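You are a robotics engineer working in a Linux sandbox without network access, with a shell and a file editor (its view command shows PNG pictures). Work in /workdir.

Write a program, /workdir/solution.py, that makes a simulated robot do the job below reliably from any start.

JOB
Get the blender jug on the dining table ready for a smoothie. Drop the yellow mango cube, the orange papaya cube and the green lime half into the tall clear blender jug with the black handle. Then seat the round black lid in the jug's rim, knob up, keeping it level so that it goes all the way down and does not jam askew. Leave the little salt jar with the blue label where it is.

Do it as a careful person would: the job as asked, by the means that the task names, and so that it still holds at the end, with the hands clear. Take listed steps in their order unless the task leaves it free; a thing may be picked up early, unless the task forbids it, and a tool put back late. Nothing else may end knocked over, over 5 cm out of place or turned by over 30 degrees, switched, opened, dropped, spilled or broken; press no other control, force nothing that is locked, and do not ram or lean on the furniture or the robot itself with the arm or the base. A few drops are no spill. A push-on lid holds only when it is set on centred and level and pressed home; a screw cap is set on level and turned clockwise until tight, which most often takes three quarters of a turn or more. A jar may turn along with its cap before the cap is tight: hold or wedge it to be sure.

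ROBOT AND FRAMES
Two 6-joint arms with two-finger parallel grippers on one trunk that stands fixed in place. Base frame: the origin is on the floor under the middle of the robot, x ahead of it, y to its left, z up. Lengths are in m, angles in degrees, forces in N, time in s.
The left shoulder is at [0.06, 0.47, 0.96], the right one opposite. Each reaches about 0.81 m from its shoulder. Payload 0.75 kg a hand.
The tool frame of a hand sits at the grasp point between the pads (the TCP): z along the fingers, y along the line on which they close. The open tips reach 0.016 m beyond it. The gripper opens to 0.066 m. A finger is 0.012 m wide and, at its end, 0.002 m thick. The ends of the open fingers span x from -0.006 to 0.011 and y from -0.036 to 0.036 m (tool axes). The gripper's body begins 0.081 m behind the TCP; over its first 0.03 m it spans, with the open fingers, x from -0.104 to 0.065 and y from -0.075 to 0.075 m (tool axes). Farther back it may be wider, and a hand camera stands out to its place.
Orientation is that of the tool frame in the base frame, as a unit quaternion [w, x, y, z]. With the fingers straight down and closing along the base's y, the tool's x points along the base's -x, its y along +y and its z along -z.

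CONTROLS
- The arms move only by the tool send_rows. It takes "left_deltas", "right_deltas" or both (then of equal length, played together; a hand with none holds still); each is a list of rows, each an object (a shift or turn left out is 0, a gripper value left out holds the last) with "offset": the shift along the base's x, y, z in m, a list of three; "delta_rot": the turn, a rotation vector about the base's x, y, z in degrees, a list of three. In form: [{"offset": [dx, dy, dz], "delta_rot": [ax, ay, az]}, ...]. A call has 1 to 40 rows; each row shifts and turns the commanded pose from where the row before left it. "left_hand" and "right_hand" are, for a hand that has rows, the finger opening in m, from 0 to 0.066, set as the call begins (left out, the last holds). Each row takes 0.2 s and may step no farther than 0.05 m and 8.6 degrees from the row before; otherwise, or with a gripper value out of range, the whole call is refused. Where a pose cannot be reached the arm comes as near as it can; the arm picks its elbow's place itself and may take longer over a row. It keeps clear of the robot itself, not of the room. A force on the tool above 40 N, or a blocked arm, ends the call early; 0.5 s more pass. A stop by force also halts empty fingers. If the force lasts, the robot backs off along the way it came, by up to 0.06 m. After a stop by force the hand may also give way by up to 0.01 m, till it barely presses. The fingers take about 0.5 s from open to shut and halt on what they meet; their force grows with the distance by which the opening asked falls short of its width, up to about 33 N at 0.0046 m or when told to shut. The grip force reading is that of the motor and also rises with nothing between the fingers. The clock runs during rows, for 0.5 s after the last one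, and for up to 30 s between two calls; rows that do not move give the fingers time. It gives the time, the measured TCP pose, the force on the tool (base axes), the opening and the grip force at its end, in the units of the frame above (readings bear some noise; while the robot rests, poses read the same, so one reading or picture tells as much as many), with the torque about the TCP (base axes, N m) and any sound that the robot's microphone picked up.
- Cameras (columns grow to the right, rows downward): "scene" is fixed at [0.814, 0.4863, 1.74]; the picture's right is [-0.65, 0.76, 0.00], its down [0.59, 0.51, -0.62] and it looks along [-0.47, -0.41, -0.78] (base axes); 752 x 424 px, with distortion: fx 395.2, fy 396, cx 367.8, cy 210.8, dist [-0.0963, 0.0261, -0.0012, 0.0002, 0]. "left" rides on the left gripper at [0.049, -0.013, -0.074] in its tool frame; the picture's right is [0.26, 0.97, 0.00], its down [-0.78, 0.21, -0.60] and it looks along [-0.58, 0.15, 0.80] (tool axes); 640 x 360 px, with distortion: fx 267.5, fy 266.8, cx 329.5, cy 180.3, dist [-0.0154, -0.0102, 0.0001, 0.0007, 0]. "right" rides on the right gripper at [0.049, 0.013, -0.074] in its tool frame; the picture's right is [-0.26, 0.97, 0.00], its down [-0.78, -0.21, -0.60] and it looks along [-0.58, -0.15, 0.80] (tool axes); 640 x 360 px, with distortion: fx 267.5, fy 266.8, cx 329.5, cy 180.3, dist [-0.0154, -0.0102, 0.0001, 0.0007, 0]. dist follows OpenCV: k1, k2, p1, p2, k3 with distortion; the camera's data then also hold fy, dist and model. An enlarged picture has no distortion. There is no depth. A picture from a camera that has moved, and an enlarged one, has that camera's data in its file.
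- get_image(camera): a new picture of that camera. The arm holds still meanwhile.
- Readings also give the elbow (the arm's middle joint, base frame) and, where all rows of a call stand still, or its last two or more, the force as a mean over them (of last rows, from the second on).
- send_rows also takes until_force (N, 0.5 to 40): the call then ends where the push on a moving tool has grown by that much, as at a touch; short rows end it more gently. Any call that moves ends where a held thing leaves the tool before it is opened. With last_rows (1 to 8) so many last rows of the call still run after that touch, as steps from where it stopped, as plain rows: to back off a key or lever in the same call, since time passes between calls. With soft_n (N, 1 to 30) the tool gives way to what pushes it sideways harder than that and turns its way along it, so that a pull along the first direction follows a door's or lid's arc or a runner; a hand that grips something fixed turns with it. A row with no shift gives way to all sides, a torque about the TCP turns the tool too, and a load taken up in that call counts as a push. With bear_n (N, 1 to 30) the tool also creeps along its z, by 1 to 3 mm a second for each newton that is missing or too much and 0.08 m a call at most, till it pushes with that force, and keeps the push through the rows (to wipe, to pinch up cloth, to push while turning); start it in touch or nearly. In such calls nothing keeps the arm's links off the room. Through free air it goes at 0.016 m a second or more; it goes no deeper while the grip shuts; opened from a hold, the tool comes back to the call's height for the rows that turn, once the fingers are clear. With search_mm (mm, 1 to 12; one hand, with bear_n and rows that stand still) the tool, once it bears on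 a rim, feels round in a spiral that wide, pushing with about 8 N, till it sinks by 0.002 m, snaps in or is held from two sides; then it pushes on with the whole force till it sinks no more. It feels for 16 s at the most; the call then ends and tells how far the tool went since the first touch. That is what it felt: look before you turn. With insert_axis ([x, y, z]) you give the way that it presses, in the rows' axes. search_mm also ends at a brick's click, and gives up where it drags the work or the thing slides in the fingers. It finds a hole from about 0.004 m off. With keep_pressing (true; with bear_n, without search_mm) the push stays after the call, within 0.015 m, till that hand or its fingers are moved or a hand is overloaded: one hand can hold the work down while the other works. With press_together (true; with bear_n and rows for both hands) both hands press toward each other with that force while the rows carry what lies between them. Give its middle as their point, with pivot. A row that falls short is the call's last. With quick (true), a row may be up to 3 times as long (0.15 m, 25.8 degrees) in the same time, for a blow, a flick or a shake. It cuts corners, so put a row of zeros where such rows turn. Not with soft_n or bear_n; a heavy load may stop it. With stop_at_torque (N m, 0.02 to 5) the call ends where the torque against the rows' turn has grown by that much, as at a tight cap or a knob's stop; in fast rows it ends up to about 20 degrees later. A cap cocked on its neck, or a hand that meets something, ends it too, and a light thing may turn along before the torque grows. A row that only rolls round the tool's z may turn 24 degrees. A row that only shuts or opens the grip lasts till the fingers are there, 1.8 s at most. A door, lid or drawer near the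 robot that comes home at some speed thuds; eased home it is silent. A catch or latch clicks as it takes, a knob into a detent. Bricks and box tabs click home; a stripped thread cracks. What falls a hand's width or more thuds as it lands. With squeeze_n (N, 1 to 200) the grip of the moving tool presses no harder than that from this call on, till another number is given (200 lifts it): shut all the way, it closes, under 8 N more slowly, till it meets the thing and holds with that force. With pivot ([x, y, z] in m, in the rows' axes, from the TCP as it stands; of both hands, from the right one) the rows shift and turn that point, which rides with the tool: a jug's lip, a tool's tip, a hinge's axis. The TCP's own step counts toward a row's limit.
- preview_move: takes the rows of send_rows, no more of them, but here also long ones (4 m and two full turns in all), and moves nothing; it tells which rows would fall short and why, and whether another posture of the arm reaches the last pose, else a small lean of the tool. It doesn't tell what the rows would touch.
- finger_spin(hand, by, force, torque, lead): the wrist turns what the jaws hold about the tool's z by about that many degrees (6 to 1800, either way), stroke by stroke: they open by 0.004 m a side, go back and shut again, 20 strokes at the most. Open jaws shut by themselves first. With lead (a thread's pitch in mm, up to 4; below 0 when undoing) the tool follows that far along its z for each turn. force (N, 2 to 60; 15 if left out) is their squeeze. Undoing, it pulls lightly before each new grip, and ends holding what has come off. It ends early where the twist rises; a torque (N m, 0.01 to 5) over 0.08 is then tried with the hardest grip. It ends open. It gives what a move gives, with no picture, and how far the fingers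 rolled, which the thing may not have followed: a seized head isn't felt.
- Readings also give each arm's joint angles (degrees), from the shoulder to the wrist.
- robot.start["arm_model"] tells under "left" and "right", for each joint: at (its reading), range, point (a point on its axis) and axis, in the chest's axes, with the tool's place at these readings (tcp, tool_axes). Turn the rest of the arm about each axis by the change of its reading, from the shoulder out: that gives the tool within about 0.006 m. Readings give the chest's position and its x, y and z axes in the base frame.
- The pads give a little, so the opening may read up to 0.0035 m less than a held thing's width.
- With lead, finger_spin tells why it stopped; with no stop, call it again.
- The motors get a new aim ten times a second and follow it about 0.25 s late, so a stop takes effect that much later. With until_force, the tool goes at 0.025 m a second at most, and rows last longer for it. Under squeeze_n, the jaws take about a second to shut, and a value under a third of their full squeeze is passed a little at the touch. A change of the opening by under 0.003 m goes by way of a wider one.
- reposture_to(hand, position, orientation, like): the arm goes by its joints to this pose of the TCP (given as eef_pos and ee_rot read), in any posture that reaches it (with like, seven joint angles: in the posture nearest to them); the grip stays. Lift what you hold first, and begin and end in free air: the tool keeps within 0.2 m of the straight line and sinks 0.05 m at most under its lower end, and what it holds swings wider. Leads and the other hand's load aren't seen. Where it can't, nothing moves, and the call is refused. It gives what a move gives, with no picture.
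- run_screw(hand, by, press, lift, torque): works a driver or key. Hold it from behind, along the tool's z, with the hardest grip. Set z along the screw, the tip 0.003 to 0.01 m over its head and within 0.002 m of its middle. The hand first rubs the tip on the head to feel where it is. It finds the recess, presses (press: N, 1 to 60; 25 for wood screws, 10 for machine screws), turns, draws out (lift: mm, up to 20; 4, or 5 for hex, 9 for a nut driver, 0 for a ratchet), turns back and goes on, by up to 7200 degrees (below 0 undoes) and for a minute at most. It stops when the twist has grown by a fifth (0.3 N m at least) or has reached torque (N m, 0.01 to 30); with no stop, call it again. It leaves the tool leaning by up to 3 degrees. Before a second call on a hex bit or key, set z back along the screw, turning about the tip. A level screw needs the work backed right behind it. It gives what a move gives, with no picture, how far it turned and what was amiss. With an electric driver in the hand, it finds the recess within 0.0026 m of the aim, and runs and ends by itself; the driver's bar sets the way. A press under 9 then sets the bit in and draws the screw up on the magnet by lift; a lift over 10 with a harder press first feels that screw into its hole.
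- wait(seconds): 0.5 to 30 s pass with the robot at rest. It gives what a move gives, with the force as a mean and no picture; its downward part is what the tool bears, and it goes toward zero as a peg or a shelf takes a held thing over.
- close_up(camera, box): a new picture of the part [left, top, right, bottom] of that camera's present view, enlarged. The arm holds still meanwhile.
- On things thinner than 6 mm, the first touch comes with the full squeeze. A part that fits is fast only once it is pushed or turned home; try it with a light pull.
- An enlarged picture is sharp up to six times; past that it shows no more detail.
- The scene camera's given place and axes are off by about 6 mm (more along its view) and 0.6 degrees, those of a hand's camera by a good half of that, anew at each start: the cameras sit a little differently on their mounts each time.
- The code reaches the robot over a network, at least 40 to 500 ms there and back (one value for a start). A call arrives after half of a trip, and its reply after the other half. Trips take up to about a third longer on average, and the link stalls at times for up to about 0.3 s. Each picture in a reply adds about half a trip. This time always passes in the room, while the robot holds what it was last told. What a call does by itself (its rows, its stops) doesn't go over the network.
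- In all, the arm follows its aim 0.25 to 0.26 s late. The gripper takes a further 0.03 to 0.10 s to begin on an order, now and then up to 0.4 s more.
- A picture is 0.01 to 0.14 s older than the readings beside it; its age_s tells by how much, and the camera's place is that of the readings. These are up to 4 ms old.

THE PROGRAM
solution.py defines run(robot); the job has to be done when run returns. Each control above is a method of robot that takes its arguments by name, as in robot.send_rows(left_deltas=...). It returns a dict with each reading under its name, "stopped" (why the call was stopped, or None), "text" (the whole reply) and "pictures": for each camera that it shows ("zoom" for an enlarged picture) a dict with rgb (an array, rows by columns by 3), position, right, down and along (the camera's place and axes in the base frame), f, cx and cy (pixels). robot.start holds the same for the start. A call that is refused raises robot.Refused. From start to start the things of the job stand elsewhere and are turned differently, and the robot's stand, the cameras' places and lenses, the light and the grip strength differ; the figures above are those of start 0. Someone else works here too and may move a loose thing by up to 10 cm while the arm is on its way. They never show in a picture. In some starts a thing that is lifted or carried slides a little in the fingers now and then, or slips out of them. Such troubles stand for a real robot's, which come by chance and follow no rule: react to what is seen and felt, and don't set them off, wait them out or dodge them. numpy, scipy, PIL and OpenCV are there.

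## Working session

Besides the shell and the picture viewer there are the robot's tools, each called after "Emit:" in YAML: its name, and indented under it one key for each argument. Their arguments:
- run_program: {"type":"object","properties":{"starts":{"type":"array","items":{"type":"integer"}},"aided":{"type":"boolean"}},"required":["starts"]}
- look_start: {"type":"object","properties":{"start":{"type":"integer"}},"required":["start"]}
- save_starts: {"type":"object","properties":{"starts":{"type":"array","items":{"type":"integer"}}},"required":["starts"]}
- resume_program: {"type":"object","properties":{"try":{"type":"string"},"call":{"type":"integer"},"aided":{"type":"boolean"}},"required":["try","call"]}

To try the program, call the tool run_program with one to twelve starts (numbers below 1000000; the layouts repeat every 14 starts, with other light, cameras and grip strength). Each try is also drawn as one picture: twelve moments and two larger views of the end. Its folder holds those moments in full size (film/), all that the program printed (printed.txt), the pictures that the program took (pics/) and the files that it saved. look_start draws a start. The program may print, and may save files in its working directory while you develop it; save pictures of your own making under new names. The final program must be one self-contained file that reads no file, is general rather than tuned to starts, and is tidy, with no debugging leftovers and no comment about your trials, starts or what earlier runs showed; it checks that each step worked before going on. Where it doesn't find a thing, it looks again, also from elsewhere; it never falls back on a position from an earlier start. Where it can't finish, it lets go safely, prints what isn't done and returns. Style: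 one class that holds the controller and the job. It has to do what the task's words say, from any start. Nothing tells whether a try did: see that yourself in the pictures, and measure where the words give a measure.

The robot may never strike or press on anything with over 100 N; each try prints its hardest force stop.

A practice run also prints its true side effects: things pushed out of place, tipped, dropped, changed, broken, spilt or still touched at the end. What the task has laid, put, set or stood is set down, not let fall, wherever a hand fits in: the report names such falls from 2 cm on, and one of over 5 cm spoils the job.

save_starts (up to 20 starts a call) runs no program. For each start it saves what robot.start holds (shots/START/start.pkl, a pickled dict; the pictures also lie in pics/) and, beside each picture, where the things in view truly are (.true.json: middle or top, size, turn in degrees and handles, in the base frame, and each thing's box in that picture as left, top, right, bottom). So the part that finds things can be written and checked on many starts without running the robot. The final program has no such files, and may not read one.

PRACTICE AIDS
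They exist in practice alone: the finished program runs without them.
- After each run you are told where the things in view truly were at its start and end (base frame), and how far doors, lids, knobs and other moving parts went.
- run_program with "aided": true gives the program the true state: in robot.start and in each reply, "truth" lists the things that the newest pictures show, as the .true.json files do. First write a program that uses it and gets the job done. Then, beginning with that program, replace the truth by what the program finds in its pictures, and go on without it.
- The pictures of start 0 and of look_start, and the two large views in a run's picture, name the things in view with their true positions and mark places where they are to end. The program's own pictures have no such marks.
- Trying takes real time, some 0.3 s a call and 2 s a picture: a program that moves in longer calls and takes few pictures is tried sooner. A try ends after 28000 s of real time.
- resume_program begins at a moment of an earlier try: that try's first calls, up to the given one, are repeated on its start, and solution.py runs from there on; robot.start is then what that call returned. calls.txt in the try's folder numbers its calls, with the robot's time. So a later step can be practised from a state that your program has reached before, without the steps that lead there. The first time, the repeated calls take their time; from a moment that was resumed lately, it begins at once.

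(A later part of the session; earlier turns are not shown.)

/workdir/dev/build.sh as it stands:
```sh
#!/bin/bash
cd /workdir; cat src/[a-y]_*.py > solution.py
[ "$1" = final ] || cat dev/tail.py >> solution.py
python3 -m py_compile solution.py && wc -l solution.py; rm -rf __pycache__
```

Emit:
run_program:
  starts: [209,223,237,210,211,212,213,214,215,216,217,218]

```text
start 209: the program ran to its end; ended at 296 s after 153 calls; force stops 0; side effects: none; picture: runs/040_start209/film.png
truly, at the start (base frame, m): mango chunk middle [0.37, 0.374, 0.831], turned -138.0 degrees; blender jug middle [0.616, 0.07, 0.923], turned -39.0 degrees; papaya chunk middle [0.636, 0.36, 0.831], turned -100.0 degrees; lime half middle [0.295, 0.409, 0.833], turned -143.0 degrees; blender lid middle [0.382, -0.204, 0.839], turned -30.0 degrees
truly, at the end (base frame, m): mango chunk middle [0.615, 0.06, 0.857], turned -56.0 degrees; blender jug middle [0.616, 0.07, 0.923], turned -39.0 degrees; papaya chunk middle [0.567, 0.071, 0.859], turned -152.0 degrees; lime half middle [0.597, 0.108, 0.863], turned -141.0 degrees; blender lid middle [0.597, 0.088, 1.032], turned 6.0 degrees
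The lid is seated.
pictures 62 calls 153 time 295.8

start 223: the program ran to its end; ended at 260 s after 174 calls; force stops 0; side effects: none; picture: runs/040_start223/film.png
truly, at the start (base frame, m): mango chunk middle [0.37, 0.374, 0.831], turned -138.0 degrees; blender jug middle [0.616, 0.07, 0.923], turned -39.0 degrees; papaya chunk middle [0.636, 0.36, 0.831], turned -100.0 degrees; lime half middle [0.295, 0.409, 0.833], turned -143.0 degrees; blender lid middle [0.382, -0.204, 0.839], turned -30.0 degrees
truly, at the end (base frame, m): mango chunk middle [0.587, 0.052, 0.858], turned -18.0 degrees; blender jug middle [0.616, 0.07, 0.923], turned -39.0 degrees; papaya chunk middle [0.627, 0.078, 0.86], turned -170.0 degrees; lime half middle [0.579, 0.098, 0.863], turned 178.0 degrees; blender lid middle [0.599, 0.086, 1.032], turned 8.0 degrees
[137 t215.4] measure_lid (-8.8 -17.2 58.1)(-1.9 5.7) | r (-8.8 -17.2 58.1)(-1.9 5.7) 0.87/115 0.88/180 | s None 0.88/180 0.79/19
[144 t224.6] measure_lid (-8.5 -4.1 52.3)(3.0 0.5) | r (-8.5 -4.1 52.3)(3.0 0.5) 0.82/98 0.88/173 | s None 0.88/173 0.80/20
[149 t229.6] measure_lid (11.5 5.8 13.7)(-1.4 0.7) | r (11.5 5.8 13.7)(-1.4 0.7) 0.95/96 0.84/149 | s None 0.84/149 0.82/23
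[156 t236.2] measure_lid (0.9 2.2 49.5)(-0.0 -0.8) | r (0.9 2.2 49.5)(-0.0 -0.8) 0.93/111 0.88/175 | s None 0.88/175 0.80/20
[161 t240.6] measure_lid (-0.6 -0.7 20.9)(0.3 0.2) | r (-0.6 -0.7 20.9)(0.3 0.2) 0.95/89 0.86/152 | s None 0.86/152 0.82/23
[164 t244.1] measure_lid (1.6 2.0 -0.8)(0.4 0.1) | r (1.6 2.0 -0.8)(0.4 0.1) 0.95/86 0.88/123 | s None 0.88/123 0.83/24
[167 t246.0] measure_lid (3.0 1.4 -1.6)(0.5 -0.3) | r (3.0 1.4 -1.6)(0.5 -0.3) 0.94/84 0.86/119 | s None 0.86/119 0.83/25
The lid is seated.
pictures 67 calls 174 time 260.4

start 237: the program ran to its end; ended at 285 s after 162 calls; force stops 0; side effects: none; picture: runs/040_start237/film.png
truly, at the start (base frame, m): mango chunk middle [0.37, 0.374, 0.831], turned -138.0 degrees; blender jug middle [0.616, 0.07, 0.923], turned -39.0 degrees; papaya chunk middle [0.636, 0.36, 0.831], turned -100.0 degrees; lime half middle [0.295, 0.409, 0.833], turned -143.0 degrees; blender lid middle [0.382, -0.204, 0.839], turned -30.0 degrees
truly, at the end (base frame, m): mango chunk middle [0.631, 0.095, 0.859], turned 104.0 degrees; blender jug middle [0.616, 0.07, 0.923], turned -39.0 degrees; papaya chunk middle [0.607, 0.052, 0.858], turned -160.0 degrees; lime half middle [0.587, 0.09, 0.865], turned -129.0 degrees; blender lid middle [0.597, 0.085, 1.032], turned -3.0 degrees
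The lid is seated.
pictures 65 calls 162 time 284.9

start 210: the program ran to its end; ended at 288 s after 132 calls; force stops 0; side effects: none; picture: runs/040_start210/film.png
truly, at the start (base frame, m): mango chunk middle [0.358, 0.138, 0.831], turned 4.0 degrees; blender jug middle [0.504, 0.065, 0.923], turned 151.0 degrees; papaya chunk middle [0.594, 0.301, 0.831], turned 77.0 degrees; lime half middle [0.313, 0.333, 0.833], turned 150.0 degrees; blender lid middle [0.39, -0.173, 0.839], turned -135.0 degrees
truly, at the end (base frame, m): mango chunk middle [0.503, 0.075, 0.859], turned -28.0 degrees; blender jug middle [0.504, 0.065, 0.923], turned 151.0 degrees; papaya chunk middle [0.521, 0.024, 0.859], turned 138.0 degrees; lime half middle [0.546, 0.061, 0.863], turned 174.0 degrees; blender lid middle [0.524, 0.052, 1.032], turned -115.0 degrees
The lid is seated.
pictures 53 calls 132 time 287.3

start 211: the program ran to its end; ended at 227 s after 119 calls; force stops 0; side effects: none; picture: runs/040_start211/film.png
truly, at the start (base frame, m): mango chunk middle [0.431, 0.205, 0.831], turned 87.0 degrees; blender jug middle [0.434, 0.058, 0.923], turned -176.0 degrees; papaya chunk middle [0.509, 0.204, 0.831], turned -169.0 degrees; lime half middle [0.389, 0.386, 0.833], turned -8.0 degrees; blender lid middle [0.428, -0.214, 0.839], turned -120.0 degrees
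truly, at the end (base frame, m): mango chunk middle [0.468, 0.028, 0.858], turned 16.0 degrees; blender jug middle [0.434, 0.059, 0.923], turned -176.0 degrees; papaya chunk middle [0.464, 0.094, 0.858], turned 170.0 degrees; lime half middle [0.445, 0.062, 0.872], turned -55.0 degrees; blender lid middle [0.459, 0.06, 1.032], turned -103.0 degrees
The lid is seated.
pictures 51 calls 119 time 226.5

start 212: the program ran to its end; ended at 239 s after 134 calls; force stops 0; side effects: none; picture: runs/040_start212/film.png
truly, at the start (base frame, m): mango chunk middle [0.402, 0.282, 0.831], turned 124.0 degrees; blender jug middle [0.469, 0.075, 0.923], turned 159.0 degrees; papaya chunk middle [0.498, 0.241, 0.831], turned -53.0 degrees; lime half middle [0.376, 0.42, 0.833], turned 57.0 degrees; blender lid middle [0.43, -0.185, 0.839], turned 106.0 degrees
truly, at the end (base frame, m): mango chunk middle [0.504, 0.097, 0.858], turned 161.0 degrees; blender jug middle [0.469, 0.075, 0.923], turned 159.0 degrees; papaya chunk middle [0.521, 0.045, 0.86], turned 137.0 degrees; lime half middle [0.474, 0.054, 0.863], turned 100.0 degrees; blender lid middle [0.491, 0.066, 1.032], turned 124.0 degrees
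   !! call 86 STOPPED stopped in row 8 (right hand): the held thing left the tool; the commanded pose is now the measured one
[ 86 t153.8] move r ok=False calls 1 at (395.0 -117.2 1071.6) err (30.2 -16.3 -52.7)
The lid is seated.
pictures 55 calls 134 time 239.3

start 213: the program ran to its end; ended at 189 s after 118 calls; force stops 0; side effects: none; picture: runs/040_start213/film.png
truly, at the start (base frame, m): mango chunk middle [0.452, 0.163, 0.831], turned 110.0 degrees; blender jug middle [0.528, -0.008, 0.923], turned 129.0 degrees; papaya chunk middle [0.557, 0.324, 0.831], turned 177.0 degrees; lime half middle [0.37, 0.401, 0.833], turned -126.0 degrees; blender lid middle [0.488, -0.231, 0.839], turned -95.0 degrees
truly, at the end (base frame, m): mango chunk middle [0.559, -0.059, 0.86], turned -73.0 degrees; blender jug middle [0.528, -0.008, 0.923], turned 129.0 degrees; papaya chunk middle [0.514, -0.038, 0.858], turned -158.0 degrees; lime half middle [0.563, -0.012, 0.864], turned 162.0 degrees; blender lid middle [0.542, -0.028, 1.032], turned -81.0 degrees
The lid is seated.
pictures 49 calls 118 time 188.5

start 214: the program ran to its end; ended at 233 s after 135 calls; force stops 0; side effects: none; picture: runs/040_start214/film.png
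truly, at the start (base frame, m): mango chunk middle [0.367, 0.245, 0.831], turned -83.0 degrees; blender jug middle [0.459, 0.043, 0.923], turned 94.0 degrees; papaya chunk middle [0.618, 0.351, 0.831], turned 164.0 degrees; lime half middle [0.349, 0.414, 0.833], turned -69.0 degrees; blender lid middle [0.421, -0.262, 0.839], turned -4.0 degrees
truly, at the end (base frame, m): mango chunk middle [0.469, -0.014, 0.858], turned 102.0 degrees; blender jug middle [0.459, 0.043, 0.923], turned 94.0 degrees; papaya chunk middle [0.496, 0.019, 0.858], turned -92.0 degrees; lime half middle [0.446, 0.032, 0.863], turned -125.0 degrees; blender lid middle [0.459, 0.016, 1.032], turned 15.0 degrees
The lid is seated.
pictures 55 calls 135 time 233.0

start 215: the program ran to its end; ended at 223 s after 113 calls; force stops 0; side effects: none; picture: runs/040_start215/film.png
truly, at the start (base frame, m): mango chunk middle [0.423, 0.385, 0.831], turned 76.0 degrees; blender jug middle [0.48, 0.12, 0.923], turned -157.0 degrees; papaya chunk middle [0.477, 0.292, 0.831], turned -82.0 degrees; lime half middle [0.319, 0.434, 0.833], turned -112.0 degrees; blender lid middle [0.366, -0.21, 0.839], turned 15.0 degrees
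truly, at the end (base frame, m): mango chunk middle [0.527, 0.107, 0.859], turned -42.0 degrees; blender jug middle [0.48, 0.12, 0.923], turned -157.0 degrees; papaya chunk middle [0.512, 0.164, 0.86], turned -88.0 degrees; lime half middle [0.481, 0.131, 0.863], turned -140.0 degrees; blender lid middle [0.504, 0.129, 1.032], turned 43.0 degrees
The lid is seated.
pictures 50 calls 113 time 222.5

start 216: the program ran to its end; ended at 301 s after 140 calls; force stops 0; side effects: none; picture: runs/040_start216/film.png
truly, at the start (base frame, m): mango chunk middle [0.31, 0.143, 0.831], turned -41.0 degrees; blender jug middle [0.52, -0.019, 0.923], turned -177.0 degrees; papaya chunk middle [0.412, 0.126, 0.831], turned 134.0 degrees; lime half middle [0.3, 0.236, 0.833], turned -86.0 degrees; blender lid middle [0.505, -0.218, 0.839], turned 40.0 degrees
truly, at the end (base frame, m): mango chunk middle [0.575, -0.007, 0.858], turned 18.0 degrees; blender jug middle [0.52, -0.019, 0.923], turned -177.0 degrees; papaya chunk middle [0.563, -0.045, 0.861], turned -61.0 degrees; lime half middle [0.526, -0.045, 0.872], turned -59.0 degrees; blender lid middle [0.545, -0.019, 1.032], turned 51.0 degrees
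The lid is seated.
pictures 59 calls 140 time 301.1

start 217: the program ran to its end; ended at 277 s after 113 calls; force stops 0; side effects: none; picture: runs/040_start217/film.png
truly, at the start (base frame, m): mango chunk middle [0.387, 0.042, 0.831], turned -136.0 degrees; blender jug middle [0.595, -0.005, 0.923], turned 98.0 degrees; papaya chunk middle [0.606, 0.314, 0.831], turned -27.0 degrees; lime half middle [0.295, 0.272, 0.833], turned -129.0 degrees; blender lid middle [0.406, -0.207, 0.839], turned 79.0 degrees
truly, at the end (base frame, m): mango chunk middle [0.634, -0.028, 0.86], turned -6.0 degrees; blender jug middle [0.595, -0.005, 0.923], turned 98.0 degrees; papaya chunk middle [0.612, -0.062, 0.858], turned 27.0 degrees; lime half middle [0.598, 0.001, 0.864], turned -152.0 degrees; blender lid middle [0.599, -0.03, 1.032], turned 79.0 degrees
The lid is seated.
pictures 52 calls 113 time 277.0

start 218: the program ran to its end; ended at 222 s after 104 calls; force stops 0; side effects: none; picture: runs/040_start218/film.png
truly, at the start (base frame, m): mango chunk middle [0.336, 0.22, 0.831], turned 102.0 degrees; blender jug middle [0.483, 0.059, 0.923], turned 1.0 degrees; papaya chunk middle [0.539, 0.313, 0.831], turned 140.0 degrees; lime half middle [0.318, 0.39, 0.833], turned -172.0 degrees; blender lid middle [0.452, -0.208, 0.839], turned -102.0 degrees
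truly, at the end (base frame, m): mango chunk middle [0.484, 0.041, 0.858], turned 141.0 degrees; blender jug middle [0.483, 0.059, 0.923], turned 1.0 degrees; papaya chunk middle [0.427, 0.067, 0.858], turned 163.0 degrees; lime half middle [0.463, 0.067, 0.875], turned 174.0 degrees; blender lid middle [0.457, 0.056, 1.032], turned -83.0 degrees
The lid is seated.
pictures 47 calls 104 time 222.1
```

```bash
cd /workdir && for s in 209 223 237; do echo == $s; grep "lid" runs/040_start$s/trace.txt | grep "look_closely\|grip" | cut -c1-150; done; echo; for d in runs/040_*; do echo $d $(grep -o "grip [a-z]* -> [A-Za-z]*" $d/trace.txt | awk '{print $2":"substr($4,1,1)}'); done; sed -n '/call 86/,$p' runs/040_start212/trace.txt | cut -c1-170 | head -20; sed -n '/post_watcher/,$p' runs/040_start223/trace.txt | cut -c1-170
```

```text
== 209
[ 92 t176.8] look_closely l lid tilt 51 in tool (-12.1 18.9 139.8) vs true (382.4 -198.8 799.6) lean/yaw (4.6 -2.9 0.0) share 0.83
[ 95 t186.6] look_closely l lid tilt 51 in tool (-27.0 -0.3 118.0) vs true (379.4 -200.1 799.1) lean/yaw (4.5 -2.6 0.0) share 0.88
[ 98 t194.0] look_closely l lid tilt 51 in tool (-5.1 4.1 39.1) vs true (385.1 -200.0 804.0) lean/yaw (4.8 -3.1 0.0) share 0.79
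[101 t201.7] look_closely l lid tilt 51 in tool (0.2 0.6 39.4) vs true (385.0 -199.2 803.4) lean/yaw (4.6 -3.0 0.0) share 0.81
[105 t210.3] look_closely l lid tilt 51 in tool (-1.2 0.3 1.0) vs true (386.3 -200.8 805.4) lean/yaw (4.8 -2.9 0.0) share 0.81
[107 t216.6] grip lid -> True width 0.0512
== 223
[108 t168.9] look_closely l lid tilt 51 in tool (1.7 23.2 134.3) vs true (384.1 -197.5 798.6) lean/yaw (4.7 -2.4 -0.0) share 0.86
[111 t172.0] look_closely l lid tilt 52 in tool (-17.4 -0.4 121.7) vs true (380.2 -198.8 797.2) lean/yaw (5.0 -2.4 0.0) share 0.87
[114 t177.7] look_closely l lid tilt 51 in tool (-5.7 3.1 37.2) vs true (384.4 -198.5 802.8) lean/yaw (4.6 -3.1 0.0) share 0.81
[116 t179.1] look_closely l lid tilt 51 in tool (0.0 -0.2 37.9) vs true (383.7 -197.9 802.7) lean/yaw (4.8 -3.1 -0.0) share 0.88
[122 t188.6] look_closely l lid tilt 51 in tool (-0.9 1.8 1.4) vs true (385.9 -199.4 805.1) lean/yaw (4.9 -3.1 -0.0) share 0.80
[124 t193.1] grip lid -> True width 0.0494
== 237
[104 t167.4] look_closely l lid tilt 48 in tool (-24.3 -4.8 124.8) vs true (373.9 -193.9 810.9) lean/yaw (8.8 3.8 -0.0) share 0.65
[107 t181.2] look_closely l lid tilt 49 in tool (-1.7 6.4 46.4) vs true (380.6 -197.0 806.2) lean/yaw (4.8 -0.7 0.0) share 0.71
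[109 t192.0] look_closely l lid tilt 49 in tool (-1.3 5.2 45.3) vs true (386.3 -198.8 803.3) lean/yaw (4.6 -2.5 0.0) share 0.76
[111 t202.8] look_closely l lid tilt 49 in tool (-0.6 -1.7 41.0) vs true (386.3 -199.4 802.9) lean/yaw (4.4 -2.6 0.0) share 0.78
[117 t215.6] look_closely l lid tilt 49 in tool (0.3 -1.0 0.9) vs true (386.9 -199.8 804.8) lean/yaw (4.0 -3.1 0.0) share 0.78
[119 t224.9] grip lid -> True width 0.0512

runs/040_start209 mango:T papaya:T lime:T lid:T
runs/040_start210 mango:T papaya:T lime:T lid:T
runs/040_start211 mango:T papaya:T lime:T lid:T
runs/040_start212 mango:T papaya:T lime:T lid:T lid:T
runs/040_start213 mango:T papaya:T lime:T lid:T
runs/040_start214 mango:T papaya:T lime:T lid:T
runs/040_start215 mango:T papaya:T lime:T lid:T
runs/040_start216 mango:T papaya:T lime:T lid:T
runs/040_start217 mango:T papaya:T lime:T lid:T
runs/040_start218 mango:T papaya:T lime:T lid:T
runs/040_start223 mango:T papaya:T lime:T lid:T
runs/040_start237 mango:T papaya:T lime:T lid:T
   !! call 86 STOPPED stopped in row 8 (right hand): the held thing left the tool; the commanded pose is now the measured one
[ 86 t153.8] move r ok=False calls 1 at (395.0 -117.2 1071.6) err (30.2 -16.3 -52.7)
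[ 89 t158.3] release r at (396.3 -118.3 1068.3) tilt 56 jug est (494.8 57.3 820.0) shift (4.6 7.7 5.8)
[ 94 t168.2] look_closely r lid tilt 54 in tool (-40.3 1.7 114.8) vs true (434.1 -163.5 826.3) lean/yaw (2.1 0.0 0.0) share 0.80
[ 98 t179.6] look_closely r lid tilt 55 in tool (2.5 1.7 40.9) vs true (432.3 -162.7 825.0) lean/yaw (2.4 -0.7 0.0) share 0.80
[101 t187.9] look_closely r lid tilt 55 in tool (1.0 -1.4 -0.9) vs true (431.5 -163.2 824.5) lean/yaw (2.0 -0.2 0.0) share 0.64
[103 t196.5] grip lid -> True width 0.0492
[110 t204.8] post_watcher left (485.6 66.8 817.4) (-0.3 1.5) scene (495.9 58.7 819.3) (0.0 -0.8) 0.84/206 0.93/229
[114 t213.4] measure_lid (4.7 -4.6 33.7)(-0.6 -2.7) | l (6.0 -6.2 33.0)(-0.7 -3.6) 0.90/101 0.78/146 | s (8.5 -2.9 37.9)(-0.6 -2.2) 0.95/94 0.91/147
[121 t219.4] measure_lid (-0.4 -0.1 20.5)(-0.4 -0.4) | l (0.4 -0.7 20.0)(0.2 -1.0) 0.91/101 0.73/130 | s (-1.2 -0.5 19.8)(-1.3 0.3) 0.93/89 0.91/135
[124 t223.6] measure_lid (1.7 -0.2 -1.7)(-0.0 -0.4) | l (3.0 -1.9 -2.4)(0.2 -0.8) 0.93/99 0.71/99 | s (2.6 0.5 -0.8)(-0.3 -0.4) 0.93/91 0.90/111
[127 t225.3] measure_lid (0.8 -0.9 -2.2)(-0.3 -0.1) | l (2.1 -2.6 -3.1)(-0.2 -0.5) 0.93/99 0.73/101 | s (1.5 -0.2 -1.6)(-0.6 -0.1) 0.93/90 0.89/110
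[128 t226.8] press_lid_home -> True
[129 t228.0] release r at (492.1 60.1 1070.8) tilt 55 jug est (492.1 63.8 832.9) shift (5.7 8.9 5.8)
[133 t235.0] measure_lid (0.3 -0.5 -2.3)(-0.2 -0.1) | l (1.8 -2.4 -3.2)(-0.2 -0.5) 0.90/120 0.73/102 | s (1.6 0.4 -0.9)(-0.3 0.1) 0.94/117 0.89/110
The lid is seated.
pictures 55 calls 134 time 239.3
[132 t206.2] post_watcher right (584.3 89.9 823.8) (3.2 3.6) scene (589.4 74.2 817.8) (0.0 -0.1) 0.93/120 0.91/122
[137 t215.4] measure_lid (-8.8 -17.2 58.1)(-1.9 5.7) | r (-8.8 -17.2 58.1)(-1.9 5.7) 0.87/115 0.88/180 | s None 0.88/180 0.79/19
[144 t224.6] measure_lid (-8.5 -4.1 52.3)(3.0 0.5) | r (-8.5 -4.1 52.3)(3.0 0.5) 0.82/98 0.88/173 | s None 0.88/173 0.80/20
[149 t229.6] measure_lid (11.5 5.8 13.7)(-1.4 0.7) | r (11.5 5.8 13.7)(-1.4 0.7) 0.95/96 0.84/149 | s None 0.84/149 0.82/23
[156 t236.2] measure_lid (0.9 2.2 49.5)(-0.0 -0.8) | r (0.9 2.2 49.5)(-0.0 -0.8) 0.93/111 0.88/175 | s None 0.88/175 0.80/20
[161 t240.6] measure_lid (-0.6 -0.7 20.9)(0.3 0.2) | r (-0.6 -0.7 20.9)(0.3 0.2) 0.95/89 0.86/152 | s None 0.86/152 0.82/23
[164 t244.1] measure_lid (1.6 2.0 -0.8)(0.4 0.1) | r (1.6 2.0 -0.8)(0.4 0.1) 0.95/86 0.88/123 | s None 0.88/123 0.83/24
[167 t246.0] measure_lid (3.0 1.4 -1.6)(0.5 -0.3) | r (3.0 1.4 -1.6)(0.5 -0.3) 0.94/84 0.86/119 | s None 0.86/119 0.83/25
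[168 t247.7] press_lid_home -> True
[169 t249.0] release l at (585.5 90.1 1043.4) tilt 58 jug est (595.8 85.5 808.2) shift (-19.6 0.9 -1.8)
[173 t255.2] measure_lid (1.6 0.2 -1.2)(0.1 -0.6) | r (3.3 1.0 -1.8)(0.4 -0.5) 0.94/124 0.87/122 | s (-2.3 3.4 4.6)(0.0 -0.7) 0.96/120 0.76/78
The lid is seated.
pictures 67 calls 174 time 260.4
```

View /workdir/runs/040_start212/film.png

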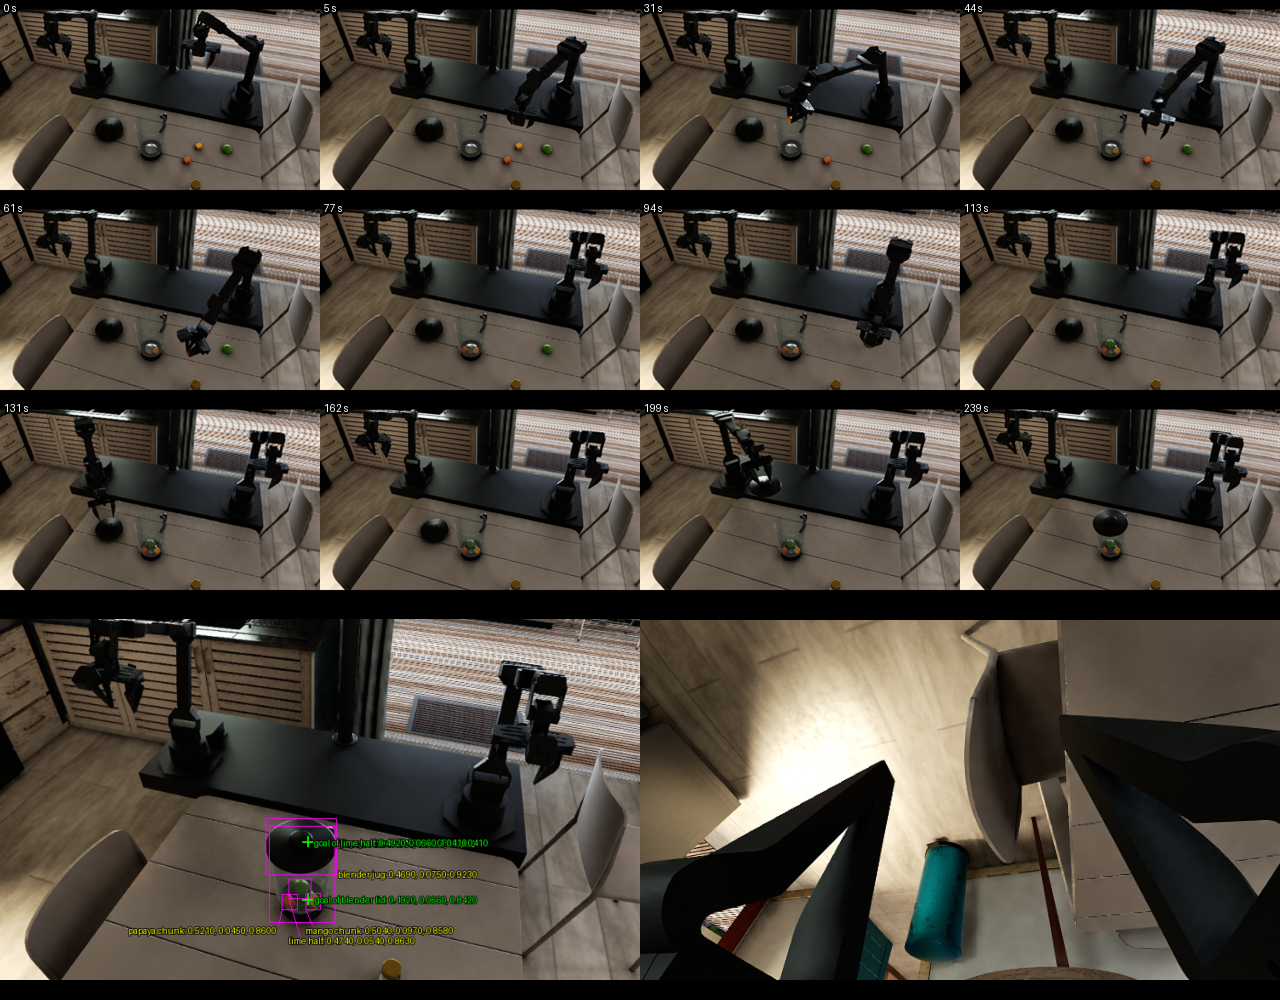

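```bash
cd /workdir && dev/build.sh final && cp solution.py dev/final_041.py && awk 'length>120' solution.py | wc -l && grep -n "open(\|pickle\|truth\|TODO\|debug\|trace" solution.py; python3 -m pyflakes solution.py 2>&1 | head; sed -n 1,66p solution.py; tail -5 solution.py
```

```text
1494 solution.py
0
python3.13: No module named pyflakes
"""Drops mango, papaya and lime into the blender jug and seats its lid.

The scene camera finds the things. Every grasp is then steered by the hand's
own camera, and the lid is steered into the rim by the other hand's camera and
the scene camera, each of which measures the lid against the jug in one picture.
What slips is sought and picked up again; a lid that lands on its knob is turned over.
Lengths are in metres and angles in radians.
"""
import collections
import contextlib
import heapq
import itertools

import cv2
import numpy as np
from scipy.spatial.transform import Rotation

DEG = np.pi / 180
UP = np.array([0.0, 0.0, 1.0])
HANDS = ("left", "right")
OTHER = {"left": "right", "right": "left"}
FRUITS = ("mango", "papaya", "lime")
HUES = {"mango": (27, 62), "papaya": (4, 27), "lime": (70, 135)}  # degrees, with the table taken as grey
LEAST_BRIGHTNESS = {"mango": 0.75, "papaya": 0.75, "lime": 0.5, "salt": 0.3}  # as a share of the table's


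# ---------------------------------------------------------------- shapes

def lathe(*profile, steps=72):
    """Points of a round part, from (radius, height) pairs."""
    a = np.arange(steps) * 2 * np.pi / steps
    return np.vstack([np.c_[r * np.cos(a), r * np.sin(a), np.full(steps, z)] for r, z in profile])


def rounded_box(size, radius):
    """Points of a box with round edges that stands on the origin."""
    ball = np.array([d for d in itertools.product((-1, 0, 1), repeat=3) if any(d)], float)
    ball *= radius / np.linalg.norm(ball, axis=1)[:, None]
    corners = np.array(list(itertools.product((-1, 1), repeat=3))) * (np.array(size) / 2 - radius)
    return (corners[:, None] + ball).reshape(-1, 3) + UP * size[2] / 2


TABLE = 0.82  # nominal height; every close look measures it anew
WORK_AREA = np.array([[0.21, -0.45], [0.85, 0.58]])  # the part of the table that the arms can serve
JUG_HEIGHT, JUG_RADIUS, FOOT_HEIGHT = 0.205, 0.0692, 0.0326
PLUG_DEPTH, PLUG_RADIUS, LID_RADIUS, KNOB_MIDDLE, KNOB_WIDTH = 0.012, 0.0611, 0.0731, 0.032, 0.050
JAR_HEIGHT, JAR_RADIUS = 0.085, 0.022
CUBES = [rounded_box(np.roll((0.028, 0.025, 0.022), k), 0.003) for k in range(3)]  # on each of its faces
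DOME = lathe(*[(0.027 * np.cos(a), 0.027 * np.sin(a)) for a in np.arange(0, 90, 10) * DEG], steps=36)
DOMES = [DOME, DOME * (1, 1, -1) + UP * 0.027]  # cut side down and up
JAR_BODY = lathe(*[(0.016, z) for z in (0.015, 0.025, 0.035, 0.045, 0.055)], steps=12)
FOOT = lathe((0.0505, 0.0), (0.0505, FOOT_HEIGHT))
GLASS = lathe((0.0508, FOOT_HEIGHT), (0.061, 0.058), (JUG_RADIUS, JUG_HEIGHT))
RIM = lathe((0.069, JUG_HEIGHT))
HANDLE = np.array([(0.078, 0.177), (0.09, 0.177), (0.103, 0.173), (0.11, 0.16), (0.11, 0.145), (0.11, 0.13),
                   (0.11, 0.115), (0.108, 0.1), (0.098, 0.088), (0.086, 0.082), (0.074, 0.078)])  # radius, height
LID = [lathe((PLUG_RADIUS, 0.0), (PLUG_RADIUS, PLUG_DEPTH)),
       lathe((0.072, PLUG_DEPTH), (LID_RADIUS, 0.0175), (LID_RADIUS, 0.0213), (0.0723, 0.0229), (0.025, 0.027)),
       lathe((0.025, 0.027), (0.025, 0.035), (0.022, 0.038))]
UPTURNED_LID = [part * (1, 1, -1) + UP * 0.038 for part in LID]

# A finger's outline as its hand's camera sees it, in the tool frame; y counts outward from the pad.
FINGER = np.array([(-0.0164, 0.0041, -0.03), (-0.001, 0.0, 0.015), (0.0085, 0.0, 0.015),
                   (0.0085, 0.002, 0.015), (0.0176, 0.0218, -0.03)])

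# ---------------------------------------------------------------- pictures
        print("The lid is seated." if self.lid_seated else "Not done: the lid is not seated.")


def run(robot):
    SmoothieJob(robot).run()
```

Emit:
run_program:
  starts: [240,241,242,243,244,245,246,247,248,249,250,251]

```text
start 240: the program ran to its end; ended at 401 s after 154 calls; force stops 0; side effects: none; picture: runs/041_start240/film.png
truly, at the start (base frame, m): mango chunk middle [0.402, 0.282, 0.831], turned 124.0 degrees; blender jug middle [0.469, 0.075, 0.923], turned 159.0 degrees; papaya chunk middle [0.498, 0.241, 0.831], turned -53.0 degrees; lime half middle [0.376, 0.42, 0.833], turned 57.0 degrees; blender lid middle [0.43, -0.185, 0.839], turned 106.0 degrees
truly, at the end (base frame, m): mango chunk middle [0.527, 0.074, 0.86], turned 4.0 degrees; blender jug middle [0.469, 0.075, 0.923], turned 159.0 degrees; papaya chunk middle [0.513, 0.041, 0.858], turned 42.0 degrees; lime half middle [0.473, 0.081, 0.862], turned 16.0 degrees; blender lid middle [0.49, 0.065, 1.032], turned 122.0 degrees
The lid is seated.

start 241: the program ran to its end; ended at 214 s after 129 calls; force stops 0; side effects: none; picture: runs/041_start241/film.png
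truly, at the start (base frame, m): mango chunk middle [0.452, 0.163, 0.831], turned 110.0 degrees; blender jug middle [0.528, -0.008, 0.923], turned 129.0 degrees; papaya chunk middle [0.557, 0.324, 0.831], turned 177.0 degrees; lime half middle [0.37, 0.401, 0.833], turned -126.0 degrees; blender lid middle [0.488, -0.231, 0.839], turned -95.0 degrees
truly, at the end (base frame, m): mango chunk middle [0.511, -0.029, 0.858], turned 93.0 degrees; blender jug middle [0.528, -0.008, 0.923], turned 129.0 degrees; papaya chunk middle [0.57, -0.006, 0.859], turned -139.0 degrees; lime half middle [0.552, -0.048, 0.866], turned -159.0 degrees; blender lid middle [0.542, -0.027, 1.032], turned -82.0 degrees
The lid is seated.

start 242: the program ran to its end; ended at 258 s after 152 calls; force stops 0; side effects: none; picture: runs/041_start242/film.png
truly, at the start (base frame, m): mango chunk middle [0.367, 0.245, 0.831], turned -83.0 degrees; blender jug middle [0.459, 0.043, 0.923], turned 94.0 degrees; papaya chunk middle [0.618, 0.351, 0.831], turned 164.0 degrees; lime half middle [0.349, 0.414, 0.833], turned -69.0 degrees; blender lid middle [0.421, -0.262, 0.839], turned -4.0 degrees
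truly, at the end (base frame, m): mango chunk middle [0.454, -0.014, 0.859], turned 13.0 degrees; blender jug middle [0.459, 0.043, 0.923], turned 93.0 degrees; papaya chunk middle [0.431, 0.005, 0.859], turned -154.0 degrees; lime half middle [0.487, 0.042, 0.867], turned -9.0 degrees; blender lid middle [0.46, 0.017, 1.032], turned 25.0 degrees
The lid is seated.

start 243: the program ran to its end; ended at 233 s after 123 calls; force stops 0; side effects: none; picture: runs/041_start243/film.png
truly, at the start (base frame, m): mango chunk middle [0.423, 0.385, 0.831], turned 76.0 degrees; blender jug middle [0.48, 0.12, 0.923], turned -157.0 degrees; papaya chunk middle [0.477, 0.292, 0.831], turned -82.0 degrees; lime half middle [0.319, 0.434, 0.833], turned -112.0 degrees; blender lid middle [0.366, -0.21, 0.839], turned 15.0 degrees
truly, at the end (base frame, m): mango chunk middle [0.535, 0.13, 0.86], turned 126.0 degrees; blender jug middle [0.48, 0.12, 0.923], turned -157.0 degrees; papaya chunk middle [0.483, 0.133, 0.86], turned -73.0 degrees; lime half middle [0.507, 0.094, 0.868], turned 161.0 degrees; blender lid middle [0.503, 0.127, 1.032], turned 43.0 degrees
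The lid is seated.

start 244: the program ran to its end; ended at 250 s after 136 calls; force stops 0; side effects: none; picture: runs/041_start244/film.png
truly, at the start (base frame, m): mango chunk middle [0.31, 0.143, 0.831], turned -41.0 degrees; blender jug middle [0.52, -0.019, 0.923], turned -177.0 degrees; papaya chunk middle [0.412, 0.126, 0.831], turned 134.0 degrees; lime half middle [0.3, 0.236, 0.833], turned -86.0 degrees; blender lid middle [0.505, -0.218, 0.839], turned 40.0 degrees
truly, at the end (base frame, m): mango chunk middle [0.529, -0.046, 0.858], turned 59.0 degrees; blender jug middle [0.52, -0.019, 0.923], turned -177.0 degrees; papaya chunk middle [0.516, -0.004, 0.861], turned 166.0 degrees; lime half middle [0.569, -0.019, 0.864], turned -84.0 degrees; blender lid middle [0.544, -0.018, 1.032], turned 53.0 degrees
The lid is seated.

start 245: the program ran to its end; ended at 214 s after 126 calls; force stops 0; side effects: none; picture: runs/041_start245/film.png
truly, at the start (base frame, m): mango chunk middle [0.387, 0.042, 0.831], turned -136.0 degrees; blender jug middle [0.595, -0.005, 0.923], turned 98.0 degrees; papaya chunk middle [0.606, 0.314, 0.831], turned -27.0 degrees; lime half middle [0.295, 0.272, 0.833], turned -129.0 degrees; blender lid middle [0.406, -0.207, 0.839], turned 79.0 degrees
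truly, at the end (base frame, m): mango chunk middle [0.623, -0.008, 0.858], turned -49.0 degrees; blender jug middle [0.595, -0.005, 0.923], turned 98.0 degrees; papaya chunk middle [0.618, -0.056, 0.861], turned 122.0 degrees; lime half middle [0.57, -0.021, 0.87], turned 23.0 degrees; blender lid middle [0.597, -0.028, 1.032], turned 83.0 degrees
The lid is seated.

start 246: the program ran to its end; ended at 196 s after 111 calls; force stops 0; side effects: none; picture: runs/041_start246/film.png
truly, at the start (base frame, m): mango chunk middle [0.336, 0.22, 0.831], turned 102.0 degrees; blender jug middle [0.483, 0.059, 0.923], turned 1.0 degrees; papaya chunk middle [0.539, 0.313, 0.831], turned 140.0 degrees; lime half middle [0.318, 0.39, 0.833], turned -172.0 degrees; blender lid middle [0.452, -0.208, 0.839], turned -102.0 degrees
truly, at the end (base frame, m): mango chunk middle [0.439, 0.086, 0.859], turned -55.0 degrees; blender jug middle [0.483, 0.059, 0.923], turned 1.0 degrees; papaya chunk middle [0.475, 0.083, 0.859], turned -5.0 degrees; lime half middle [0.441, 0.028, 0.868], turned 146.0 degrees; blender lid middle [0.457, 0.061, 1.032], turned -83.0 degrees
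The lid is seated.

start 247: the program ran to its end; ended at 233 s after 109 calls; force stops 0; side effects: none; picture: runs/041_start247/film.png
truly, at the start (base frame, m): mango chunk middle [0.355, 0.192, 0.831], turned -60.0 degrees; blender jug middle [0.438, 0.029, 0.923], turned 101.0 degrees; papaya chunk middle [0.597, 0.153, 0.831], turned -128.0 degrees; lime half middle [0.4, 0.362, 0.833], turned 145.0 degrees; blender lid middle [0.452, -0.251, 0.839], turned 136.0 degrees
truly, at the end (base frame, m): mango chunk middle [0.448, 0.039, 0.859], turned -95.0 degrees; blender jug middle [0.438, 0.029, 0.923], turned 101.0 degrees; papaya chunk middle [0.418, 0.017, 0.859], turned -112.0 degrees; lime half middle [0.476, -0.014, 0.868], turned 30.0 degrees; blender lid middle [0.441, 0.004, 1.032], turned 159.0 degrees
The lid is seated.

start 248: the program ran to its end; ended at 228 s after 121 calls; force stops 0; side effects: none; picture: runs/041_start248/film.png
truly, at the start (base frame, m): mango chunk middle [0.403, 0.243, 0.831], turned -27.0 degrees; blender jug middle [0.566, 0.046, 0.923], turned -5.0 degrees; papaya chunk middle [0.49, 0.255, 0.831], turned -48.0 degrees; lime half middle [0.318, 0.364, 0.833], turned -7.0 degrees; blender lid middle [0.359, -0.081, 0.839], turned 101.0 degrees
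truly, at the end (base frame, m): mango chunk middle [0.571, 0.037, 0.857], turned -23.0 degrees; blender jug middle [0.566, 0.046, 0.923], turned -5.0 degrees; papaya chunk middle [0.535, 0.015, 0.857], turned -14.0 degrees; lime half middle [0.539, 0.072, 0.863], turned -3.0 degrees; blender lid middle [0.54, 0.044, 1.032], turned 124.0 degrees
The lid is seated.

start 249: the program ran to its end; ended at 194 s after 132 calls; force stops 0; side effects: none; picture: runs/041_start249/film.png
truly, at the start (base frame, m): mango chunk middle [0.375, 0.174, 0.831], turned 102.0 degrees; blender jug middle [0.469, -0.005, 0.923], turned -55.0 degrees; papaya chunk middle [0.514, 0.169, 0.831], turned -136.0 degrees; lime half middle [0.363, 0.365, 0.833], turned -21.0 degrees; blender lid middle [0.469, -0.246, 0.839], turned -97.0 degrees
truly, at the end (base frame, m): mango chunk middle [0.487, 0.006, 0.859], turned -14.0 degrees; blender jug middle [0.469, -0.005, 0.923], turned -55.0 degrees; papaya chunk middle [0.454, 0.051, 0.86], turned -82.0 degrees; lime half middle [0.44, -0.001, 0.863], turned -59.0 degrees; blender lid middle [0.454, 0.017, 1.032], turned -74.0 degrees
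The lid is seated.

start 250: the program ran to its end; ended at 183 s after 122 calls; force stops 0; side effects: none; picture: runs/041_start250/film.png
truly, at the start (base frame, m): mango chunk middle [0.411, 0.274, 0.831], turned -39.0 degrees; blender jug middle [0.432, 0.076, 0.923], turned -178.0 degrees; papaya chunk middle [0.56, 0.244, 0.831], turned -168.0 degrees; lime half middle [0.41, 0.397, 0.833], turned -14.0 degrees; blender lid middle [0.412, -0.133, 0.839], turned 121.0 degrees
truly, at the end (base frame, m): mango chunk middle [0.451, 0.045, 0.858], turned -16.0 degrees; blender jug middle [0.432, 0.076, 0.923], turned -178.0 degrees; papaya chunk middle [0.422, 0.069, 0.86], turned 12.0 degrees; lime half middle [0.481, 0.081, 0.863], turned 1.0 degrees; blender lid middle [0.457, 0.079, 1.032], turned 126.0 degrees
The lid is seated.

start 251: the program ran to its end; ended at 313 s after 158 calls; force stops 0; side effects: none; picture: runs/041_start251/film.png
truly, at the start (base frame, m): mango chunk middle [0.37, 0.374, 0.831], turned -138.0 degrees; blender jug middle [0.616, 0.07, 0.923], turned -39.0 degrees; papaya chunk middle [0.636, 0.36, 0.831], turned -100.0 degrees; lime half middle [0.295, 0.409, 0.833], turned -143.0 degrees; blender lid middle [0.382, -0.204, 0.839], turned -30.0 degrees
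truly, at the end (base frame, m): mango chunk middle [0.619, 0.058, 0.858], turned -142.0 degrees; blender jug middle [0.616, 0.07, 0.923], turned -39.0 degrees; papaya chunk middle [0.589, 0.12, 0.861], turned 108.0 degrees; lime half middle [0.595, 0.077, 0.876], turned -160.0 degrees; blender lid middle [0.598, 0.086, 1.032], turned -3.0 degrees
The lid is seated.
```

Emit:
run_program:
  starts: [252,253]

```text
start 252: the program ran to its end; ended at 198 s after 116 calls; force stops 0; side effects: none; picture: runs/042_start252/film.png
truly, at the start (base frame, m): mango chunk middle [0.358, 0.138, 0.831], turned 4.0 degrees; blender jug middle [0.504, 0.065, 0.923], turned 151.0 degrees; papaya chunk middle [0.594, 0.301, 0.831], turned 77.0 degrees; lime half middle [0.313, 0.333, 0.833], turned 150.0 degrees; blender lid middle [0.39, -0.173, 0.839], turned -135.0 degrees
truly, at the end (base frame, m): mango chunk middle [0.528, 0.086, 0.858], turned -11.0 degrees; blender jug middle [0.504, 0.065, 0.923], turned 151.0 degrees; papaya chunk middle [0.559, 0.047, 0.857], turned 83.0 degrees; lime half middle [0.523, 0.017, 0.867], turned -145.0 degrees; blender lid middle [0.525, 0.053, 1.032], turned -114.0 degrees
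The lid is seated.

start 253: the program ran to its end; ended at 211 s after 120 calls; force stops 0; side effects: none; picture: runs/042_start253/film.png
truly, at the start (base frame, m): mango chunk middle [0.431, 0.205, 0.831], turned 87.0 degrees; blender jug middle [0.434, 0.058, 0.923], turned -176.0 degrees; papaya chunk middle [0.509, 0.204, 0.831], turned -169.0 degrees; lime half middle [0.389, 0.386, 0.833], turned -8.0 degrees; blender lid middle [0.428, -0.214, 0.839], turned -120.0 degrees
truly, at the end (base frame, m): mango chunk middle [0.488, 0.042, 0.861], turned -19.0 degrees; blender jug middle [0.434, 0.058, 0.923], turned -177.0 degrees; papaya chunk middle [0.426, 0.055, 0.858], turned 96.0 degrees; lime half middle [0.457, 0.087, 0.869], turned -66.0 degrees; blender lid middle [0.459, 0.061, 1.032], turned -104.0 degrees
The lid is seated.
```

```bash
cd /workdir && for d in runs/04[012]_*; do echo "$d waits: $(grep wait $d/calls.txt | awk '{printf "%s@%ss ", $1,$2}') reposture: $(grep -c reposture $d/calls.txt)  $(ls $d/pics/*.png | grep -v 000_ | sed 's/.*_//; s/.png//' | cut -c1 | tr -d '\n')"; done; cat runs/041_start240/printed.txt
```

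```text
runs/040_start209 waits: 112@231.0s  reposture: 0  zsssslllllssssslllllssssslslllllssssslsllllsrzzzzzzzzzzzzzzzz
runs/040_start210 waits: 98@231.2s  reposture: 0  zsssslllsssssllllsssssllslllssssslllsrzzzzzzzzzzzzzz
runs/040_start211 waits: 92@186.2s  reposture: 0  zsslssllllsssssllllsssssllllsssssrrrslzzzzzzzzzzzz
runs/040_start212 waits: 88@156.9s 107@204.8s  reposture: 0  zssssllllsssssllllsssssllllsssssrrrssrrrslzzzzzzzzzzzz
runs/040_start213 waits: 91@154.1s  reposture: 0  zssssllllssssslllsssssllllsssssrrrslzzzzzzzzzzzz
runs/040_start214 waits: 107@190.6s  reposture: 0  zsssslllllsssssllllsssssllslllllsssssrrrslzzzzzzzzzzzz
runs/040_start215 waits: 88@183.3s  reposture: 0  zssssllllsssssllllsssssllllssssslllsrzzzzzzzzzzzz
runs/040_start216 waits: 102@242.4s  reposture: 0  zssssllllsssssllllssssslllllsssssrsrrrrrslzzzzzzzzzzzzzzzz
runs/040_start217 waits: 90@235.4s  reposture: 0  zsssslllssssslllsssssllslllsssssrrrrrslzzzzzzzzzzzz
runs/040_start218 waits: 78@178.9s  reposture: 0  zsssslllssssslllssssslllsssssrrrslzzzzzzzzzzzz
runs/040_start223 waits: 129@206.2s  reposture: 0  zsssslslllllssssslsllllllssssslllllssssslsllllsrzzzzzzzzzzzzzzzzzz
runs/040_start237 waits: 124@238.1s  reposture: 0  zsssslsllllssssslllllssssslsllslllllssssslllllsrzzzzzzzzzzzzzzzz
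runs/041_start240 waits: 125@360.5s  reposture: 0  zsssslllssssslllsssssllllssssslsrrsrrsrsrrsrsslslllsrzzzzzzzzzzzz
runs/041_start241 waits: 95@173.3s  reposture: 0  zssssllllssssslllssssslllsssssrsrrrslzzzzzzzzzzzzzz
runs/041_start242 waits: 103@173.7s 124@221.6s  reposture: 1  zssssllllsssssllllsssssllllsssssrrsrsrrrssrrrrslzzzzzzzzzzzz
runs/041_start243 waits: 97@193.3s  reposture: 0  zssssllllssssslsllllssssslllllssssslllsrzzzzzzzzzzzz
runs/041_start244 waits: 104@208.6s  reposture: 0  zsssslllllsssssllllsssssllllsssssrsrrrrslzzzzzzzzzzzzzz
runs/041_start245 waits: 96@176.7s  reposture: 0  zsssslllssssslllsssssllsllllsssssrrrslzzzzzzzzzzzzzz
runs/041_start246 waits: 86@164.9s  reposture: 0  zsssslslllsssssllllssssslllsssssrrrslzzzzzzzzzzzz
runs/041_start247 waits: 82@190.8s  reposture: 0  zssssllllssssslllssssslllsssssrrrslzzzzzzzzzzzz
runs/041_start248 waits: 94@187.7s  reposture: 0  zssssllllssssslllssssslllssssslllsrzzzzzzzzzzzz
runs/041_start249 waits: 90@150.9s  reposture: 0  zsssslllsssssllllssssslllsssssrrrslzzzzzzzzzzzzzzzz
runs/041_start250 waits: 95@149.9s  reposture: 0  zsssslllssssslllsssssllslsllllsssssrsrrrslzzzzzzzzzzzzzz
runs/041_start251 waits: 120@262.1s  reposture: 0  zsssslllllssssslsllllssssslslllllssssslslslslllllsrzzzzzzzzzzzzzzzz
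runs/042_start252 waits: 89@161.8s  reposture: 0  zsssslllsssssllllsssssllllssssslllsrzzzzzzzzzzzz
runs/042_start253 waits: 95@177.6s  reposture: 0  zssssllllsssssllllsssssllllsssssrrrrslzzzzzzzzzzzz
The lid is seated.
```

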